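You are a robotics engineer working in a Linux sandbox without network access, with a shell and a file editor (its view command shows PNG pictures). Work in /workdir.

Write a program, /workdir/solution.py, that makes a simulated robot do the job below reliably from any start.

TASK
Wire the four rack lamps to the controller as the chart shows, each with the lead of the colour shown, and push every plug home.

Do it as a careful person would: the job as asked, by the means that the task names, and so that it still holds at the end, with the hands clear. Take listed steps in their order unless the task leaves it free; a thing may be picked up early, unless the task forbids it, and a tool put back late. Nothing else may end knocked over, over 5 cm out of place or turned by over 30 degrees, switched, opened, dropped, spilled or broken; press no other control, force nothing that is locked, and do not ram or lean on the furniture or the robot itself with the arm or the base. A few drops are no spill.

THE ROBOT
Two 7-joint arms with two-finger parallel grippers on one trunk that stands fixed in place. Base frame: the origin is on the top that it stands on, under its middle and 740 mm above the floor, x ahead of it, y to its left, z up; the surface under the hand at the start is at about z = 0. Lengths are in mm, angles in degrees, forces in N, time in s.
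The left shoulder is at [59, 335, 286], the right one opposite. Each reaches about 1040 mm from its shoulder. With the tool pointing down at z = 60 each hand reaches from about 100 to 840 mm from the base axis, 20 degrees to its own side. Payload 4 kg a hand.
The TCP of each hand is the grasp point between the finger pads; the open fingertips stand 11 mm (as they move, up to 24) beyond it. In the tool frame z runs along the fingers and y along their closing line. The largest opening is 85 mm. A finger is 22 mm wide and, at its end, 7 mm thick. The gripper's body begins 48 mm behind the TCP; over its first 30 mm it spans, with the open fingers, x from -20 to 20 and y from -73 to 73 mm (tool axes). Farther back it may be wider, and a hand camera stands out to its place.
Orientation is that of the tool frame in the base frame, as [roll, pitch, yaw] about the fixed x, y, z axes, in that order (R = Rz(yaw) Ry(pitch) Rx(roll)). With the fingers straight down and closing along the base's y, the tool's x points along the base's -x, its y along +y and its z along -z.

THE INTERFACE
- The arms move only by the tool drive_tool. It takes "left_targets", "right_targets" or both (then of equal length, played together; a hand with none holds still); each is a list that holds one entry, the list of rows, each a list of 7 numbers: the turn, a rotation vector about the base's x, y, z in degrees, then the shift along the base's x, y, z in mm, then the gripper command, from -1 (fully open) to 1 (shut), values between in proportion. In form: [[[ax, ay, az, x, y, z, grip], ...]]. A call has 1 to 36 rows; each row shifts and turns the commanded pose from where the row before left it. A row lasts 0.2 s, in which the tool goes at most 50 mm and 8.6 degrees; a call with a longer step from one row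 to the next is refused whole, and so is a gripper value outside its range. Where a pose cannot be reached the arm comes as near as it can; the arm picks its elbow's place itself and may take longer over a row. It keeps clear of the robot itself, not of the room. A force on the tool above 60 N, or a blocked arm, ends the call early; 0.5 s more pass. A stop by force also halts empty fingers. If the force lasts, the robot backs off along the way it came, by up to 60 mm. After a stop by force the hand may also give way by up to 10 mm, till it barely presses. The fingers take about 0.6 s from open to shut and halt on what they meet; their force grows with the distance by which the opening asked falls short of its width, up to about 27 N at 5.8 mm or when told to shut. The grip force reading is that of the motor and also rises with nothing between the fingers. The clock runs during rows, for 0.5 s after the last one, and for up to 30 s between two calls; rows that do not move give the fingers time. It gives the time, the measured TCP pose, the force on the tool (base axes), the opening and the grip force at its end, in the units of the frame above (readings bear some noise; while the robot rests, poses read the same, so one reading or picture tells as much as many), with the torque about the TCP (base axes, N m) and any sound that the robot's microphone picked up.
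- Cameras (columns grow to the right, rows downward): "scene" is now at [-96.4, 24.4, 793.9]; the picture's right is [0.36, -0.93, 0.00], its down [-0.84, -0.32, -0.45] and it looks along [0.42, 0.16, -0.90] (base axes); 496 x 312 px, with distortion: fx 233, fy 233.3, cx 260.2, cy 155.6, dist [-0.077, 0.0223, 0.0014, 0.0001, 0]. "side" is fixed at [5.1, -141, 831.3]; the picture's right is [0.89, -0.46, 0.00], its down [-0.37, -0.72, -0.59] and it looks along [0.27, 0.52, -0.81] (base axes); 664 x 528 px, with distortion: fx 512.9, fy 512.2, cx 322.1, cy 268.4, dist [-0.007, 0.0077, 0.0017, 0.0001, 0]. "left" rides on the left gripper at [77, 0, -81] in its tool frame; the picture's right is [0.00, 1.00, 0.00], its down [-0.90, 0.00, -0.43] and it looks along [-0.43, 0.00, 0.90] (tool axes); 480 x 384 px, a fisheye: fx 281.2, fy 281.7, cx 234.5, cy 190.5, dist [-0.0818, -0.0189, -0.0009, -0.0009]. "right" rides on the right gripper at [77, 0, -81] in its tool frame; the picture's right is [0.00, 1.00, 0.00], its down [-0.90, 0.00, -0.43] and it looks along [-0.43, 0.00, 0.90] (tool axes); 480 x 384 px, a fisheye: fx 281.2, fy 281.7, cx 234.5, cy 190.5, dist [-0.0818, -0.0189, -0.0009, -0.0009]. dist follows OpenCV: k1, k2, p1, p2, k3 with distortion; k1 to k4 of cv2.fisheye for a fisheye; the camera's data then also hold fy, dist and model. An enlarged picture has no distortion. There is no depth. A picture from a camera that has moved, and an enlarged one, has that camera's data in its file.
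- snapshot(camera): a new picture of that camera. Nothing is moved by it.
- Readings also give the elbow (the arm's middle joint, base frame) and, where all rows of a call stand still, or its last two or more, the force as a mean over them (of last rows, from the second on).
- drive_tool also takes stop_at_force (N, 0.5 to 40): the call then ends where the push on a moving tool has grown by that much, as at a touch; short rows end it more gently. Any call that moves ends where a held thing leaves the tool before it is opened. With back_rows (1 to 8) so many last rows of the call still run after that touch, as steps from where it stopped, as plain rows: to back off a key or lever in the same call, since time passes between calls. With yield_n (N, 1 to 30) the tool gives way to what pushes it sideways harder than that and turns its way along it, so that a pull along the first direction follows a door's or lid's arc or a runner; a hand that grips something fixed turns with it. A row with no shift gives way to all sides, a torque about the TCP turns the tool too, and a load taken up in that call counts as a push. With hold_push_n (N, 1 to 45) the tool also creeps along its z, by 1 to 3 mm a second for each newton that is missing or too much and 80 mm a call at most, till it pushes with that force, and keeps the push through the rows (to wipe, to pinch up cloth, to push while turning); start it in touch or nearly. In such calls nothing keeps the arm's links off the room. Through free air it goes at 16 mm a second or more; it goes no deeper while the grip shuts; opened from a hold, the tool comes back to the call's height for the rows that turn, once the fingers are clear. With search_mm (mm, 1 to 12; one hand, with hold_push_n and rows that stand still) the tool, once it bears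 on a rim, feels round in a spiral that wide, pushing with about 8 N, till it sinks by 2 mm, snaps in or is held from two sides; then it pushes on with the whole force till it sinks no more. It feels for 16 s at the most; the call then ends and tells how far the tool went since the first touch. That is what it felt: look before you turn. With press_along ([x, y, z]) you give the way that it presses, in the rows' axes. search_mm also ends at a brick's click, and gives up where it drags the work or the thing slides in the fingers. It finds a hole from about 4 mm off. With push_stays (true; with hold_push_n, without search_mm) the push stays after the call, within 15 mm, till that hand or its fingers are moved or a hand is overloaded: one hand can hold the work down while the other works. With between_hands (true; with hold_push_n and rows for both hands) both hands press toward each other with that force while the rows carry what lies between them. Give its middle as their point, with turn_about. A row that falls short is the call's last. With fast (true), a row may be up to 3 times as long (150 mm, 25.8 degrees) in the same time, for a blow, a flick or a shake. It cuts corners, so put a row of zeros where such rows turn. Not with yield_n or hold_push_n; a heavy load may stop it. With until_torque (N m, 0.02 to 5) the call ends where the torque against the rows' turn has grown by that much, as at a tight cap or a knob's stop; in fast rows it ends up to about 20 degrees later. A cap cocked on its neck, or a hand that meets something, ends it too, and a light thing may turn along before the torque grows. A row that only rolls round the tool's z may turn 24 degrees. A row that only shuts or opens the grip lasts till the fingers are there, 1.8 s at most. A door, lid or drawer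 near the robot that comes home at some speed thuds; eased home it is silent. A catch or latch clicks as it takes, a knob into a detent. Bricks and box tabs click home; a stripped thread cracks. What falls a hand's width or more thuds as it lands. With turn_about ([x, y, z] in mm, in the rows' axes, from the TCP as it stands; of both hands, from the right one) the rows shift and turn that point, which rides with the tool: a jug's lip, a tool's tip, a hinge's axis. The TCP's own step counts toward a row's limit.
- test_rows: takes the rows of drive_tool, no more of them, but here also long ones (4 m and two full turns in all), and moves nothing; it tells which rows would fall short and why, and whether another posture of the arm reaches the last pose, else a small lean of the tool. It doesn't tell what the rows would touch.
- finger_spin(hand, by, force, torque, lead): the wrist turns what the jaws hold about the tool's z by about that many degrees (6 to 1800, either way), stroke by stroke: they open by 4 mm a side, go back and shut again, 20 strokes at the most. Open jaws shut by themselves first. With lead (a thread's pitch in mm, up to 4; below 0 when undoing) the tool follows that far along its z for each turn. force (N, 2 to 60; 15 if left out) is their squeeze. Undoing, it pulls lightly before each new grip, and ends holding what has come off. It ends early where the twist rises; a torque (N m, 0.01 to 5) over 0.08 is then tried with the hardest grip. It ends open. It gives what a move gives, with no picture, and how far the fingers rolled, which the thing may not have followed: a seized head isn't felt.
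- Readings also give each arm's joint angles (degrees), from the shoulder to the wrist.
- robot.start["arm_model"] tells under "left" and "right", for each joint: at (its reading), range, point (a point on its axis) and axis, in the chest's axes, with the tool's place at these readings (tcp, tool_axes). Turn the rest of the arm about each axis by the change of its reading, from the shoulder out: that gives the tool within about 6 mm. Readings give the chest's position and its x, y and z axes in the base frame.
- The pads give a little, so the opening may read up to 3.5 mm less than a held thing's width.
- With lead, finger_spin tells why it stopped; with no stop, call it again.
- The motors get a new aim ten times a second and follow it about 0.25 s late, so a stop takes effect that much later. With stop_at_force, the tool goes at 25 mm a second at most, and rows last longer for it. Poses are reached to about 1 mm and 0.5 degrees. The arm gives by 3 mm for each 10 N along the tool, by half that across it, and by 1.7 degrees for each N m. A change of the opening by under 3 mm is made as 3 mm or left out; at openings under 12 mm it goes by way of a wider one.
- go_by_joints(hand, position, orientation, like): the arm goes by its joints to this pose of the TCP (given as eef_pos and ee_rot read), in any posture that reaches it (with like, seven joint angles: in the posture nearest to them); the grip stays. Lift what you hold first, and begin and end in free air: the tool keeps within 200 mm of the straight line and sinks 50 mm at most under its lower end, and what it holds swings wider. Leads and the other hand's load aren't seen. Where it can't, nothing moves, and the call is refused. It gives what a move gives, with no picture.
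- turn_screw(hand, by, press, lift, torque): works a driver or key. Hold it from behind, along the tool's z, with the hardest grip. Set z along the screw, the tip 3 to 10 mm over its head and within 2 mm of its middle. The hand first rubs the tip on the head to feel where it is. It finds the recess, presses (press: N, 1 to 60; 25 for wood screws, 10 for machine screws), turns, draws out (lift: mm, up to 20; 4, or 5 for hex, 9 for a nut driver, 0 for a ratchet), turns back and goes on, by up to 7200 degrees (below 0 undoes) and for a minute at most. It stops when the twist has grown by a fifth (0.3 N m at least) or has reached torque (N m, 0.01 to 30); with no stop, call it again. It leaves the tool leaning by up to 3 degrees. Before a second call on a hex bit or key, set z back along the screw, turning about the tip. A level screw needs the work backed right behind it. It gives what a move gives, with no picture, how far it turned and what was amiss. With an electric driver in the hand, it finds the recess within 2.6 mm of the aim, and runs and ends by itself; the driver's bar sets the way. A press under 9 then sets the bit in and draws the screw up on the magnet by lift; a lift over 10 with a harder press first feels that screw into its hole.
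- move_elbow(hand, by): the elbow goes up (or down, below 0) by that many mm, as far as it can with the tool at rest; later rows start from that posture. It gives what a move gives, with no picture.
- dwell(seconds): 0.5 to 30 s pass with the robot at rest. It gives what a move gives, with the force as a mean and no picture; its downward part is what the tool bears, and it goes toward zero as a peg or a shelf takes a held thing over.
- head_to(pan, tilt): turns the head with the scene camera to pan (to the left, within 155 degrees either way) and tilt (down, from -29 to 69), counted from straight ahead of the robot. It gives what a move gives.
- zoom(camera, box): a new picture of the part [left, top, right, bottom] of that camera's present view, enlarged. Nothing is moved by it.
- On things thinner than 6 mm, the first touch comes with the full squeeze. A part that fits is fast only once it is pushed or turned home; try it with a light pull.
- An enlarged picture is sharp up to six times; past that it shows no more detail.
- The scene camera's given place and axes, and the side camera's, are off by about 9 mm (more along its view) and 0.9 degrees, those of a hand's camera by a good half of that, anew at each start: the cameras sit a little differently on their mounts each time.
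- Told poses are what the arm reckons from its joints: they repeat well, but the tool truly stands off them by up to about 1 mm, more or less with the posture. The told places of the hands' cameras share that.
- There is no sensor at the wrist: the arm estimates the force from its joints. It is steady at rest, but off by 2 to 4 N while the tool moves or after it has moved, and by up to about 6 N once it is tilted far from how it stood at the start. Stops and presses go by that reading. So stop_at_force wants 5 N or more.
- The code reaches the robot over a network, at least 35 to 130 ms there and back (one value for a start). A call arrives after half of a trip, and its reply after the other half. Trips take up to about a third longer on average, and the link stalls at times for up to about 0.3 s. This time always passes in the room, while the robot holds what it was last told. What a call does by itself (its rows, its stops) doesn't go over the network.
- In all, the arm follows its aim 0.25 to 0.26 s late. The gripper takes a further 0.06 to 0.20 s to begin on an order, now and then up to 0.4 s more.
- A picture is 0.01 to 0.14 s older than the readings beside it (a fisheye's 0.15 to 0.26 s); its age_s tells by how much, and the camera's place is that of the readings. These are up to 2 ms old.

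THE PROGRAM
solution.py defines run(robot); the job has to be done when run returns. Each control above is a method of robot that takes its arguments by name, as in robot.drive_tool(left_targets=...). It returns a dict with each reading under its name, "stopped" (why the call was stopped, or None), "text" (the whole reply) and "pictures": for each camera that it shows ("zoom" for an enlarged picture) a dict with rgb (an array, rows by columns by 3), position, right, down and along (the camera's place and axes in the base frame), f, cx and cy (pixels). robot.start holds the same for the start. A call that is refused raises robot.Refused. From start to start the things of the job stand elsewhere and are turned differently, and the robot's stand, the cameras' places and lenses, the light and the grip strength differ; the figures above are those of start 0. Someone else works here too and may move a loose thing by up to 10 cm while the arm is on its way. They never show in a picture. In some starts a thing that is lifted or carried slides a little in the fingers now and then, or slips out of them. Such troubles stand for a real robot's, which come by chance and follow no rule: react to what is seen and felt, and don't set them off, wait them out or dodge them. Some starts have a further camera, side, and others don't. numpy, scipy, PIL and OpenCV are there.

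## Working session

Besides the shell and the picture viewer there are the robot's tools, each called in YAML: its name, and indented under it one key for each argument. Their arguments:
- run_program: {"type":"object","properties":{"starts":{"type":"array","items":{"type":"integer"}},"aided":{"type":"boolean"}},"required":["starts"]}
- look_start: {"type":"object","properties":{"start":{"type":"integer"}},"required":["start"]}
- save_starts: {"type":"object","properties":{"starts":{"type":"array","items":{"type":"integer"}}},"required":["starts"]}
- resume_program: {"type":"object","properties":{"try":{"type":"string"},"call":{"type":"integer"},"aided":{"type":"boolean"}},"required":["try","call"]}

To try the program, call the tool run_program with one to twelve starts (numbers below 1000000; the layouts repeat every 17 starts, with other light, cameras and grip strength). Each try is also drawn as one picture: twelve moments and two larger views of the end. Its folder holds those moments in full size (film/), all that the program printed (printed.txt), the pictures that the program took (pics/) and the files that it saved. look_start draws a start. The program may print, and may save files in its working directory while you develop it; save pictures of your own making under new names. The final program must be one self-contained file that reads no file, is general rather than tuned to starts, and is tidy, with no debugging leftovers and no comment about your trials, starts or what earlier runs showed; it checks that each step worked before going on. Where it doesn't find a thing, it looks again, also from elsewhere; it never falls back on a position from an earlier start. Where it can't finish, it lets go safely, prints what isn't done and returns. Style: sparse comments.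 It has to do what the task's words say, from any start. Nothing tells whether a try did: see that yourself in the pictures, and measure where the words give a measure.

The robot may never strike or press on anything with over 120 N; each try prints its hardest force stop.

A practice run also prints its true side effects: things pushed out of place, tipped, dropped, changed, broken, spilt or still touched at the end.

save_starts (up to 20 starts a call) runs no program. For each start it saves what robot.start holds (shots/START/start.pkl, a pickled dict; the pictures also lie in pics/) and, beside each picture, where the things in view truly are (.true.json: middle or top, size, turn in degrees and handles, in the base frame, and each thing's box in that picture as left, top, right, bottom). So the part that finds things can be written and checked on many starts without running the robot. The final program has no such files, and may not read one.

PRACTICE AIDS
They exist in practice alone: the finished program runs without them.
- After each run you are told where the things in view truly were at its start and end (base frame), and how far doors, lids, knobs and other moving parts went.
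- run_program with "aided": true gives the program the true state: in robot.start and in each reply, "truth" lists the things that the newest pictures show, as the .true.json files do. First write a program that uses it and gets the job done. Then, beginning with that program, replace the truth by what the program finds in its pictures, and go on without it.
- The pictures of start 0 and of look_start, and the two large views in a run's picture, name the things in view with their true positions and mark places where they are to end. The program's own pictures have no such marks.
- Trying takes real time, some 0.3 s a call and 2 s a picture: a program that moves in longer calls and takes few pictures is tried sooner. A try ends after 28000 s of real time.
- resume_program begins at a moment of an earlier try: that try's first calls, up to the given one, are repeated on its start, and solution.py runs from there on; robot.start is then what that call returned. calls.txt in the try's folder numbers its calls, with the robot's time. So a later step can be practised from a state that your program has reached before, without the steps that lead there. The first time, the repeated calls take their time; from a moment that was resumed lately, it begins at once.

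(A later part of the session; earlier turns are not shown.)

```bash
        sight = self.sight(arm, box_corners(socket.home, [36, 20, 15]))
        share = sight.shares[socket.colour]
        tries = [fit_plug(sight.view, share, socket.home, [8, 0.7, 0.3, 1, 1.2, 2], socket.plug_at(depth))
                 for depth in (NOSE[0], 8.0, 3.0)]
        pose, support = max(tries, key=lambda t: t[1])
        filled = (sight.read(share, socket.home.to_world(patch(range(-14, 1, 2), range(-6, 7, 2), BODY[2] / 2))) > 0.4).mean()
        log("  check", socket, desc(socket.home.inverse() @ pose), round(support, 2), round(filled, 2))  #D
        if support > 0.35 and filled > 0.25:
            return -socket.home.to_local(pose.p)[0]
        return 3.0 if filled > 0.6 else None

    def grip_in_socket(self, arm, socket, short):
        held = plug_in_hand(-7, 8, 20)
        grasp = Grasp(socket.home.ahead(-short) @ held.inverse(), held, BODY[1], 31, 0.0)
        self.grip(arm, grasp)
        return grasp

    def check(self, arm, socket):
        """Looks whether a socket's plug sits right against the face, and pushes it again if it does not."""
        self.in_doubt, was_in_doubt = True, self.in_doubt
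        short = self.shortfall(arm, socket)
        for tolerance in (1.8, 3.5):
            if short is not None and short > tolerance:
                grasp = self.grip_in_socket(arm, socket, short)
                self.push_home(arm, socket.pose, grasp.held, latched=short < 3.5)
                self.release(arm)
                short = self.shortfall(arm, socket)
        socket.plugged = short is not None and short < 3.5
        if short is not None and not socket.plugged:
            self.set_aside(arm, Plug(socket.colour, socket.home, 1.0), self.grip_in_socket(arm, socket, short))
        self.in_doubt = was_in_doubt
        arm.rise()

    def visit(self, socket):
        """Brings a hand over a socket's plug."""
        way = [socket.home @ plug_in_hand(-7, 8, 60).inverse(), socket.plug_at(-22) @ plug_in_hand(-7, 8, 20).inverse()]
        arm = min(self.arms, key=lambda a: a.least_cost(way) + (0 if a in self.working else 5))
        self.use(arm)
        arm.opening = 31
        arm.travel(way)
        return arm

    def check_all(self):
        """Looks at every plug once more, as later work may have pulled at it."""
        self.in_doubt, self.link.heard["pop"] = True, 0
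        for socket in self.sockets[::-1]:
            if socket.plugged:
                self.check(self.visit(socket), socket)
        self.in_doubt = False

    def start_afresh(self, colour):
        """Unplugs a lead whose other end will not come, so that it can be lifted clear."""
        socket = next(s for s in self.sockets if s.colour == colour and s.plugged)
        self.undone[colour] += 1
        arm = self.visit(socket)
        grasp = self.grip_in_socket(arm, socket, 0.0)
        self.steps[colour], self.hoists[colour], self.uppermost = 0, 0, None
        self.in_doubt = True
        self.set_aside(arm, Plug(colour, socket.home, 1.0), grasp)

    def finish(self):
        self.let_go()
        with contextlib.suppress(Trouble):
            self.use()
        for socket in self.sockets:
            if not socket.plugged:
                print(f"Not done: no {socket.colour or 'matching'} plug is home in {socket}.")


def run(robot):
    job = Job(robot)
    try:
        job.survey()
        log("SURVEY", [(s.colour[0], *s.pose.p.round(1).tolist()) for s in job.sockets], [a.mount_error.round(1) for a in job.arms])  #D
        job.wire()
    except Trouble as trouble:
        print(f"The job is not done: {trouble}.")
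    job.finish()
EOF
python3 - <<'EOF'
def sub(f,a,b):
    s=open(f).read(); assert s.count(a)==1,(f,a,s.count(a)); open(f,'w').write(s.replace(a,b))
A,F='/workdir/src/a_base.py','/workdir/src/f_grasp.py'
sub(A,"CORD_STEP = 6.0\n","HAND_LENGTH = 330.0  # from the fingertips to the wrist\nROLL = 62.0  # enough to tip a plug onto its next side\nCORD_STEP = 6.0\n")
sub(A,"def box_corners(",'''def is_among(place, places, distance):
    return any(np.linalg.norm(place - other) < distance for other in places)


def cheapest(cost, good, places, count):
    """Indices of the cheapest good places that lie well apart."""
    found = []
    while good.any() and len(found) < count:
        found.append(np.argmin(np.where(good, cost, np.inf)))
        good = good & (np.linalg.norm(places - places[found[-1]], axis=1) > 70)
    return found


def box_corners(''')
sub(F,'''    @property
    def approach(self):''','''    @property
    def thing(self):
        return self.hand @ self.held

    @property
    def approach(self):''')
s=open('/workdir/src/z_dev.py').read()
s=s.replace("    n = len(_LOG) + 1\n","    n = len(_LOG) + 1\n    if r.get('clock', 0) > 1600: raise RuntimeError('dev time cap')\n")
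open('/workdir/src/z_dev.py','w').write(s)
EOF
./build.sh; grep -n "heard" runs/012_start12/log.txt | head -3 | cut -c1-400; python3 -c "
from t20 import *
print(mk(5).arms[0].kinematics.wrist)"
```

```text
1994 lines
82:      #70 dr r t=111 [398.6, -66.7, 65.9] [-180, 11, -180] F [-13.5, -0.6, 0.4] g 14.8 q [8, 46, -53, 116, 68, 48, 76] !! ['heard: snap']
155:      #119 dr r t=201 [402.7, -325.3, 62.8] [-180, 4, -180] F [-8.8, 0.3, -2.5] g 14.8 q [-41, 46, -62, 127, 66, 45, 114] !! ['heard: snap']
228:      #166 dr l t=291 [396.7, 77.4, 68.9] [-180, 5, 180] F [-10.1, -0.7, -0.6] g 14.8 q [1, 50, -60, 112, 62, 53, 86] !! ['heard: snap']
[   0.11    0.15 -309.5 ]
```

```bash
cd /workdir && ls && cat build.sh && wc -l src/*.py && cat src/a_base.py src/b_arm.py
```

```text
build.sh
dv.py
he7.npy
kin.py
lg.sh
lib.py
m1.py
m2.py
mont.py
old
pics
pu.py
rp.py
runs
shots
solution.py
src
start0
t1.py
t10.py
t11.py
t12.py
t13.py
t14.py
t15.py
t16.py
t17.py
t18.py
t19.py
t2.py
t20.py
t21.py
t22.py
t3.py
t4.py
t5.py
t6.py
t6b.py
t7.py
t8.py
t9.py
tr.py
v
x2.py
x3.py
x4.py
x5.py
x6.py
x7.py
x8.py
xlib.py
#!/bin/bash
cd /workdir
python3 - "$1" <<'PY'
import glob,sys
parts=[open(f).read().rstrip('\n') for f in sorted(glob.glob('src/[a-w]_*.py'))]
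s='\n\n\n'.join(parts)+'\n'
if sys.argv[1]=='final':
    s=''.join(l for l in s.splitlines(True) if not l.rstrip().endswith('#D'))
else:
    s+=open('src/z_dev.py').read()
    if sys.argv[1]: s+=open(sys.argv[1]).read()
open('solution.py','w').write(s); compile(s,'solution.py','exec'); print(len(s.splitlines()),'lines')
PY
  214 src/a_base.py
  329 src/b_arm.py
  149 src/c_rack.py
  283 src/d_plugs.py
  222 src/e_survey.py
  118 src/f_grasp.py
  320 src/g_plan.py
  308 src/h_job.py
   41 src/z_dev.py
 1984 total
"""Wires the rack lamps to the controller as the wiring chart shows.

Lengths are in mm, angles in degrees. A plug's frame lies in the middle of its body,
with x towards the nose and z up. A socket's frame lies in its mouth, with x inwards.
"""
import collections
import contextlib
import functools
import itertools
from dataclasses import dataclass

import cv2
import numpy as np
from scipy import ndimage, optimize
from scipy.spatial.transform import Rotation

UP = np.array([0.0, 0.0, 1.0])
FINGERS_DOWN = np.diag([-1.0, 1.0, -1.0])

# Sizes of the parts.
BODY = np.array([28.0, 15.0, 14.0])
BODY_ROUNDING = 2.3
NOSE = np.array([13.0, 12.0, 8.0])
RELIEF_LENGTH, RELIEF_RADII = 12.0, (5.2, 3.4)
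CORD_RADIUS, LEAD_LENGTH = 2.25, 610.0
TIP, TAIL = BODY[0] / 2 + NOSE[0], BODY[0] / 2 + RELIEF_LENGTH
MOUTH = np.array([13.0, 9.0])
SOCKET_HEIGHT = 45.0
PORT_PITCH = 48.0
DOME_HEIGHT = 105.0
BOX_HEIGHT, LAMP_WIDTH, CONTROLLER_WIDTH = 86.0, 64.0, 206.0

CARRY_HEIGHT, TRAVEL_HEIGHT, SWING_HEIGHT = 75.0, 190.0, 400.0
HAND_LENGTH = 330.0  # from the fingertips to the wrist
ROLL = 62.0  # enough to tip a plug onto its next side
CORD_STEP = 6.0
STIFF_LENGTH = 65.0  # pinched within this of its middle, a plug follows the fingers
NO_WAY = 1000.0

# Colours, as shares of red, green and blue.
BENCH_COLOUR = np.array([0.298, 0.397, 0.305])
COLOURS = {"red": np.array([0.61, 0.22, 0.17]), "yellow": np.array([0.47, 0.42, 0.11]),
           "blue": np.array([0.165, 0.305, 0.53]), "green": np.array([0.205, 0.535, 0.26])}


class Trouble(Exception):
    """A step did not work."""


# ---------------------------------------------------------------- geometry

def unit(v):
    return v / np.linalg.norm(v, axis=-1, keepdims=True)


def wrap(angle):
    return (angle + 180.0) % 360.0 - 180.0


def turn(rotvec):
    return Rotation.from_rotvec(rotvec, degrees=True).as_matrix()


def rotvec(matrix):
    return Rotation.from_matrix(matrix).as_rotvec(degrees=True)


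def axes(heading, pitch=0.0, roll=0.0):
    """Frame whose x points along the heading, raised by pitch."""
    return Rotation.from_euler("ZYX", [heading, -pitch, roll], degrees=True).as_matrix()


def hand_axes(heading, tilt=0.0, lean=0.0):
    """Fingers down, camera behind; tilt swings the tips forward, lean to the left."""
    return axes(heading, 0.0, lean) @ axes(0.0, tilt) @ FINGERS_DOWN


def heading_of(v):
    v = np.asarray(v)
    return np.degrees(np.arctan2(v[..., 1], v[..., 0]))


def direction(heading):
    angle = np.radians(heading)
    return np.stack([np.cos(angle), np.sin(angle), np.zeros_like(angle)], axis=-1)


@dataclass
class Pose:
    p: np.ndarray
    R: np.ndarray

    def __matmul__(self, other):
        return Pose(self.p + self.R @ other.p, self.R @ other.R)

    def inverse(self):
        return Pose(-self.R.T @ self.p, self.R.T)

    def to_world(self, points):
        return np.asarray(points, float) @ self.R.T + self.p

    def to_local(self, points):
        return (np.asarray(points, float) - self.p) @ self.R

    def shifted(self, d):
        return Pose(self.p + d, self.R)

    def ahead(self, distance):
        return self.shifted(self.R[:, 0] * distance)

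    def at_height(self, z):
        return Pose(np.array([self.p[0], self.p[1], z]), self.R)

    @property
    def heading(self):
        return heading_of(self.R[:, 0])

    @property
    def pitch(self):
        return np.degrees(np.arcsin(self.R[2, 0]))


def between(start, targets, step=15.0, angle=4.0):
    """Evenly spaced poses along straight moves from start through the targets."""
    poses = []
    for target in targets:
        shift, spin = target.p - start.p, rotvec(target.R @ start.R.T)
        n = int(max(np.linalg.norm(shift) / step, np.linalg.norm(spin) / angle)) + 1
        poses += [Pose(start.p + shift * k / n, turn(spin * k / n) @ start.R) for k in range(1, n + 1)]
        start = target
    return poses


def is_among(place, places, distance):
    return any(np.linalg.norm(place - other) < distance for other in places)


def cheapest(cost, good, places, count):
    """Indices of the cheapest good places that lie well apart."""
    found = []
    while good.any() and len(found) < count:
        found.append(np.argmin(np.where(good, cost, np.inf)))
        good = good & (np.linalg.norm(places - places[found[-1]], axis=1) > 70)
    return found


def box_corners(pose, half):
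    return pose.to_world(np.array(list(itertools.product((-1, 1), repeat=3))) * half)


def box_distance(points, pose, half):
    d = np.abs(pose.to_local(points)) - half
    return np.linalg.norm(np.maximum(d, 0), axis=-1) + np.minimum(d.max(axis=-1), 0)


# ---------------------------------------------------------------- cameras

class View:
    """A picture with its camera, whose told place is corrected by the mount error."""

    def __init__(self, picture, error=np.zeros(6), pose=None):
        self.picture = picture
        self.rgb = picture["rgb"]
        told = np.column_stack([picture[k] for k in ("right", "down", "along")])
        self.told = pose or Pose(np.array(picture["position"], float), turn(rotvec(told)))
        self.correct(error)
        self.focal = np.array([picture["f"], picture.get("fy", picture["f"])])
        self.centre = np.array([picture["cx"], picture["cy"]])
        self.size = np.array(self.rgb.shape[1::-1])

    def correct(self, error):
        self.pose = self.told @ Pose(error[:3], turn(error[3:]))

    def project(self, points):
        c = self.pose.to_local(points)
        xy = c[..., :2] / np.maximum(c[..., 2:], 1e-3)
        r = np.maximum(np.linalg.norm(xy, axis=-1, keepdims=True), 1e-9)
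        k = self.picture.get("dist")
        if self.picture.get("model") == "fisheye":
            t = np.minimum(np.arctan(r), 1.3)
            xy = xy / r * t * (1 + k[0] * t ** 2 + k[1] * t ** 4 + k[2] * t ** 6 + k[3] * t ** 8)
        elif k is not None:
            xy = xy * (1 + k[0] * r ** 2 + k[1] * r ** 4 + k[4] * r ** 6)
        return xy * self.focal + self.centre

    def rays(self, pixels):
        xy = (np.asarray(pixels, float) - self.centre) / self.focal
        k = self.picture.get("dist")
        if k is not None:
            undo = cv2.fisheye.undistortPoints if self.picture["model"] == "fisheye" else cv2.undistortPoints
            xy = undo(xy.reshape(-1, 1, 2), np.eye(3), np.asarray(k, float)).reshape(xy.shape)
        return unit(np.concatenate([xy, np.ones_like(xy[..., :1])], axis=-1)) @ self.pose.R.T

    def at_height(self, pixels, z):
        d = self.rays(pixels)
        return self.pose.p + d * (z - self.pose.p[2]) / np.minimum(d[..., 2:], -1e-6)

    def sees(self, points, margin=0.0):
        uv = self.project(points)
        return np.all((uv >= margin) & (uv <= self.size - 1 - margin), axis=-1)

    def sample(self, image, points):
        uv = np.clip(self.project(points), -10, 3000).astype(np.float32)
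        return cv2.remap(image, uv[..., 0], uv[..., 1], cv2.INTER_LINEAR)

    def box_round(self, points, margin=0.0):
        """The part of the picture that holds the points."""
        uv = np.clip(self.project(points), 0, self.size - 1)
        low, high = uv.min(axis=0), uv.max(axis=0)
        half = np.minimum(np.maximum((high - low) / 2 + margin, self.size / 12), (self.size - 1) / 2)
        middle = np.clip((low + high) / 2, half, self.size - 1 - half)
        return [float(v) for v in (*(middle - half), *(middle + half))]


# ---------------------------------------------------------------- arms

@functools.cache
def hand_outline(gap):
    """Points on the outside of the hand, in the tool frame."""
    tip, inner = np.sqrt(57.5 ** 2 - (gap / 2 - 5.7) ** 2) - 33.0, gap / 2
    profile = np.array([(11, inner + 7.5, tip), (11, inner + 7.5, tip - 13), (11, inner + 14, tip - 19),
                        (12, inner + 17, tip - 34), (19, inner + 32, tip - 48), (20, 67, -60), (22, 67, -80)])
    along = np.linspace(0, len(profile) - 1, 19)
    profile = np.column_stack([np.interp(along, range(len(profile)), c) for c in profile.T])
    points = [profile * [sx, sy, 1] for sx in (-1, 0, 1) for sy in (-1, 1)]
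    points += [[(sx * 11, sy * inner, tip) for sx in (-1, 0, 1) for sy in (-1, 1)]]
    points += [[(sx * 20, sy * 15, z) for sx in (-1, 1) for sy in (-1, 0, 1) for z in (-25, -45, -65)]]
    ring = np.radians(np.arange(0, 360, 30))
    points += [np.column_stack([r * np.cos(ring), r * np.sin(ring), np.full(12, z)])
               for r, z in ((42, -78), (62, -100), (62, -130), (50, -180), (50, -240), (55, -310))]
    points += [np.array(list(itertools.product((62, 83, 104), (-17, 0, 17), (-73, -112))))]
    return np.vstack(points).astype(float)


class Kinematics:
    """The arm's joints, for many postures at once."""

    def __init__(self, model, chest):
        self.zero = np.array(model["at"], float)
        self.limits = np.array(model["range"], float)
        self.points = chest.to_world(model["point"])
        self.axes = unit(np.array(model["axis"])) @ chest.R.T
        self.tool = chest @ Pose(np.array(model["tcp"]), turn(rotvec(np.array(model["tool_axes"]).T)))
        self.shoulder = self.points[1]
        self.wrist = self.tool.to_local(self.points[5])
        self.cross = np.array([np.cross(np.eye(3), a) for a in self.axes])

    def forward(self, q):
        R, t = np.tile(np.eye(3), (len(q), 1, 1)), np.zeros((len(q), 3))
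        points, spins = [], []
        for angle, point, axis, K in zip(np.radians(q - self.zero).T, self.points, self.axes, self.cross):
            points.append(R @ point + t)
            spins.append(R @ axis)
            a = angle[:, None, None]
            R = R @ (np.eye(3) + np.sin(a) * K + (1 - np.cos(a)) * (K @ K))
            t = points[-1] - R @ point
        return R @ self.tool.p + t, R @ self.tool.R, np.stack(points, 1), np.stack(spins, 1)

    def step(self, q, pose):
        """One least-motion step towards the pose, which is how the arm itself follows rows."""
        p, R, points, spins = self.forward(q)
        J = np.concatenate([np.cross(spins, p[:, None] - points) / 300, spins], axis=2)
        error = np.hstack([(pose.p - p) / 300, np.radians(rotvec(pose.R @ R.transpose(0, 2, 1)))])
        dq = np.degrees(J @ np.linalg.solve(J.transpose(0, 2, 1) @ J + 1e-4 * np.eye(6), error[..., None]))[..., 0]
        dq /= np.maximum(np.abs(dq).max(axis=1, keepdims=True) / 25, 1)
        return q + dq, 300 * np.linalg.norm(error, axis=1)

    def postures(self, pose, count=120):
        low, high = np.array([[-90, 5, -70, 50, -180, -90, -180], [90, 60, 70, 135, 180, 90, 180]])
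        q = np.random.default_rng(0).uniform(low, high, (count, 7))
        for _ in range(24):
            q, miss = self.step(q, pose)
        q = wrap(q)
        return q[(miss < 0.5) & np.all((q > self.limits[:, 0]) & (q < self.limits[:, 1]), axis=1)]


class Room:
    """What the hands keep clear of: the boxes, the chart behind them and the wall at the bench's left end."""

    def __init__(self):
        self.boxes = []
        self.front = 380.0
        self.middle = 100.0
        self.left_bound = 550.0

    def parking(self, side):
        return np.array([460.0, max(430, self.middle + 330) if side == "left" else -430, 390.0])

    def clearance(self, points, boxes=()):
        """Least distance to the fixed things, over the last axis of points."""
        back = np.maximum(self.front + 75 + 0.55 * points[..., 2] - points[..., 0], points[..., 2] - 290)
        distances = [back, self.left_bound + 20 - points[..., 1]]
        distances += [box_distance(points, *box) for box in (*self.boxes, *boxes)]
        return np.min(distances, axis=0).min(axis=-1)


class Arm:
    def __init__(self, link, room, side):
        self.link, self.room, self.side = link, room, side
        start = link.state
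        chest = Pose(np.array(start["chest position"], float), np.array(start["chest axes"], float).T)
        self.kinematics = Kinematics(start["arm_model"][side], chest)
        self.aim = self.pose
        self.opening = self.gap
        self.lens = start["pictures"][side]
        self.mount = self.pose.inverse() @ View(self.lens).pose
        self.mount_error = np.zeros(6)

    @property
    def pose(self):
        state = self.link.state
        return Pose(np.array(state[self.side + "_eef_pos"], float),
                    Rotation.from_euler("xyz", state[self.side + "_ee_rot"], degrees=True).as_matrix())

    @property
    def joints(self):
        return np.array(self.link.state[self.side + "_joint angles"], float)

    @property
    def gap(self):
        return self.link.state[self.side + "_finger_gap"]

    @property
    def force(self):
        return np.array(self.link.state[self.side + "_force"], float)

    # ---- moving

    def play(self, poses, rest=0, **options):
        """Drives through the poses, one a row. Tells whether the rows ran to their end."""
        grip = float(np.clip(1 - self.opening / 42.5, -1, 1))
        poses = between(self.aim, poses, 48.0, 8.4)
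        poses += [poses[-1] if poses else self.aim] * rest
        for first in range(0, len(poses), 36):
            part = [self.aim, *poses[first:first + 36]]
            rows = [[*map(float, rotvec(b.R @ a.R.T)), *map(float, b.p - a.p), grip] for a, b in itertools.pairwise(part)]
            reply = self.link.call("drive_tool", **{self.side + "_targets": [rows]}, **options)
            if reply["stopped"] or "out of reach" in reply["text"]:
                self.aim = self.pose
                return False
            self.aim = part[-1]
        return True

    def move(self, *targets, step=35.0, rest=0, **options):
        return self.play(between(self.aim, targets, step, 7.0), rest, **options)

    def go(self, *targets, **options):
        if not self.move(*targets, **options):
            raise Trouble(f"the {self.side} hand did not get where it was going")

    def settle(self, target):
        """Comes to rest right at the target, in free air."""
        self.go(target, rest=2)
        self.aim = self.pose
        if np.linalg.norm(self.aim.p - target.p) > 0.5:
            self.go(target, rest=2)

    def set_gap(self, gap):
        self.opening = gap
        self.play([], rest=2)

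    def rise(self):
        """Draws the fingers out along their length and goes up to where the hand can travel."""
        if self.aim.p[2] < TRAVEL_HEIGHT - 1:
            out = self.aim.shifted(-self.aim.R[:, 2] * np.clip(110 - self.aim.p[2], 0, 50))
            if not self.move(out, out.at_height(TRAVEL_HEIGHT)):
                self.retreat()

    def open_space(self, height):
        return Pose(np.array([330.0, 0.3 * self.kinematics.shoulder[1], height]), self.aim.R)

    def retreat(self):
        """Gets out of a tight posture, towards the space ahead of the chest."""
        self.move(self.open_space(TRAVEL_HEIGHT + 40), stop_at_force=15)

    def travel(self, targets):
        """Goes over the first target and down to it, in a posture that suits the later ones."""
        self.rise()
        for station in (self.aim, self.aim.at_height(SWING_HEIGHT), self.open_space(SWING_HEIGHT), None):
            if station is None:
                self.retreat()
            elif not self.is_at(station, 30, 180) and self.way_cost([station]) < NO_WAY / 2:
                self.go(station)
            for height in (TRAVEL_HEIGHT, SWING_HEIGHT):
                over = targets[0].at_height(max(targets[0].p[2], height))
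                if self.take_posture([over, *targets]):
                    return self.go(over, targets[0], rest=2)
        raise Trouble(f"the {self.side} hand finds no way")

    def take_posture(self, targets):
        """Swings to the first target if that eases the way on. Tells whether the way can now be followed."""
        direct = self.way_cost(targets)
        q, cost = self.best_postures(targets)
        cost = cost + np.abs(q - self.joints).max(axis=1, initial=0) / 120
        for k in np.argsort(cost)[:25]:
            if cost[k] > min(direct - 2, NO_WAY / 2):
                break
            if self.swing_is_clear(q[k]) and self.swing(targets[0], q[k]):
                break
        return self.way_cost(targets) < NO_WAY / 2

    def swing(self, pose, q):
        angles = Rotation.from_matrix(pose.R).as_euler("xyz", degrees=True)
        try:
            reply = self.link.call("go_by_joints", hand=self.side, position=pose.p.tolist(),
                                   orientation=angles.tolist(), like=q.tolist())
        except Trouble:
            return False
        arrived = not reply["stopped"] and np.linalg.norm(self.pose.p - pose.p) < 4
        self.aim = pose if arrived else self.pose
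        if not arrived:
            raise Trouble(f"the {self.side} arm was stopped on its way")
        return True

    def park(self):
        self.rise()
        poses = [Pose(self.room.parking(self.side), hand_axes(heading)) for heading in range(-150, 181, 30)]
        costs = [self.way_cost([pose]) for pose in poses]
        self.travel([poses[np.argmin(costs) if min(costs) < NO_WAY / 2 else 5]])

    # ---- what the arm can do

    def room_for_wrist(self, wrists):
        """How far wrists are from meeting the other arm, which is parked."""
        upper_arm = self.kinematics.shoulder[:2] * [1, -1.04] + [40, 0]
        hand = self.room.parking("right" if self.side == "left" else "left")[:2]
        return np.minimum(np.linalg.norm(wrists[:, :2] - upper_arm, axis=1) - 175,
                          np.linalg.norm(wrists[:, :2] - hand, axis=1) - 150)

    def reaches(self, wrists):
        """A quick test of places for the wrist."""
        distance = np.linalg.norm(wrists - self.kinematics.shoulder, axis=1)
        return (distance > 248) & (distance < 728) & (self.room_for_wrist(wrists) > 12)

    def spans(self, targets):
        return self.reaches(np.array([t.to_world(self.kinematics.wrist) for t in targets])).all()

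    def strain(self, q):
        """Cost of postures: near a joint's end, with the elbow swung aside, or short of room."""
        low, high = self.kinematics.limits.T
        margin = np.minimum(q - low, high - q)
        margin[:, 3] = np.minimum(2.5 * (high[3] - q[:, 3]), q[:, 3] - 12)
        joints = self.kinematics.forward(q)[2]
        shoulder, elbow, wrist = self.kinematics.shoulder, joints[:, 3], joints[:, 5]
        pole = np.hypot(np.maximum(elbow[:, 0], 0), elbow[:, 1])
        room = np.stack([elbow[:, 2] - 400, self.room.left_bound - 70 - elbow[:, 1], elbow[:, 1] + 600,
                         elbow[:, 0] + 40, pole - 130, self.room_for_wrist(wrist)], axis=1) / 3
        margin = np.hstack([margin, room])
        aside = (unit(np.cross(wrist - shoulder, UP)) * (elbow - shoulder)).sum(axis=1)
        return (np.maximum(22 - margin, 0) ** 2).sum(axis=1) / 60 + (aside / 170) ** 2 + NO_WAY * (margin < 4).any(axis=1)

    def follow(self, q, start, targets):
        """The cost of following the targets from each of the postures."""
        worst, travel, step = np.zeros(len(q)), np.zeros(len(q)), self.kinematics.step
        for pose in between(start, targets, 25.0, 6.0):
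            before = q
            q, miss = step(step(step(q, pose)[0], pose)[0], pose)
            swing = np.abs(q - before).max(axis=1)
            worst = np.maximum(worst, self.strain(q) + NO_WAY * (miss > 1) + np.maximum(swing - 9, 0))
            travel += swing
            if worst.min() > NO_WAY / 2:
                break
        return worst + travel / 200

    def way_cost(self, targets):
        return float(self.follow(self.joints[None], self.aim, targets)[0])

    def best_postures(self, targets):
        """Postures at the first target with the cost of going on through the others."""
        q = self.kinematics.postures(targets[0]) if self.spans(targets) else np.zeros((0, 7))
        return q, self.follow(q, targets[0], targets) if len(q) else np.zeros(0)

    def least_cost(self, targets):
        return float(self.best_postures(targets)[1].min(initial=NO_WAY))

    def swing_is_clear(self, q):
        way = self.joints + np.linspace(0, 1, 24)[:, None] * (q - self.joints)
        p, R, joints, _ = self.kinematics.forward(way)
        points = np.einsum("nij,kj->nki", R, hand_outline(self.opening)) + p[:, None]
        low = min(points[0, :, 2].min(), points[-1, :, 2].min(), 150.0) - 25
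        clear = self.room.clearance(points)
        elbow = joints[:, 3]
        return (points[..., 2].min() > low and clear.min() > min(clear[0], clear[-1], 40.0) - 10
                and elbow[:, 1].max() < max(self.room.left_bound - 70, elbow[0, 1] + 5) and elbow[:, 2].min() > 400)

    def is_at(self, pose, distance, angle):
        return np.linalg.norm(self.aim.p - pose.p) < distance and np.linalg.norm(rotvec(pose.R @ self.aim.R.T)) < angle

    def look(self, points, margin=5.0):
        """An enlarged picture of the points."""
        box = View(self.lens, self.mount_error, self.pose @ self.mount).box_round(points, margin)
        return View(self.link.call("zoom", camera=self.side, box=box)["pictures"]["zoom"], self.mount_error)


class Head:
    def __init__(self, link):
        self.link = link
        self.picture = link.state["pictures"]["scene"]
        self.mount_error = np.zeros(6)

    @property
    def view(self):
        return View(self.picture, self.mount_error)

    def turn_to(self, pan, tilt):
        self.link.call("head_to", pan=float(pan), tilt=float(tilt))
        self.picture = self.link.call("snapshot", camera="scene")["pictures"]["scene"]

    def look(self, points, margin=2.0):
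        box = self.view.box_round(points, margin)
        return View(self.link.call("zoom", camera="scene", box=box)["pictures"]["zoom"], self.mount_error)

    def top_view(self, low, high):
        """The bench between two corners, a millimetre to a pixel, put together from enlarged pictures."""
        x, y = np.meshgrid(np.arange(high[0], low[0], -1.0), np.arange(high[1], low[1], -1.0), indexing="ij")
        points, rgb = np.dstack([x, y, np.zeros(x.shape)]), np.zeros((*x.shape, 3), np.uint8)
        halves = [(slice(0, n // 2), slice(n // 2, n)) for n in x.shape]
        for part in itertools.product(*halves):
            view = self.look(points[part][::10, ::10].reshape(-1, 3), 4.0)
            rgb[part] = view.sample(view.rgb, points[part])
        eye = self.view.pose.p
        return View({"rgb": rgb, "position": eye, "right": (0, -1, 0), "down": (-1, 0, 0), "along": (0, 0, -1),
                     "f": eye[2], "cx": high[1] - eye[1], "cy": high[0] - eye[0]})


class Link:
    """The robot, its newest readings and what it has heard."""

    def __init__(self, robot):
        self.robot = robot
        self.state = dict(robot.start)
        self.heard = collections.Counter()

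    def call(self, name, **arguments):
        try:
            reply = getattr(self.robot, name)(**arguments)
        except self.robot.Refused as refusal:
            raise Trouble(f"{name} was refused ({refusal})") from refusal
        self.state.update(reply)
        self.heard.update(word for word in ("snap", "pop") if word in str(reply.get("heard")))
        return reply
```

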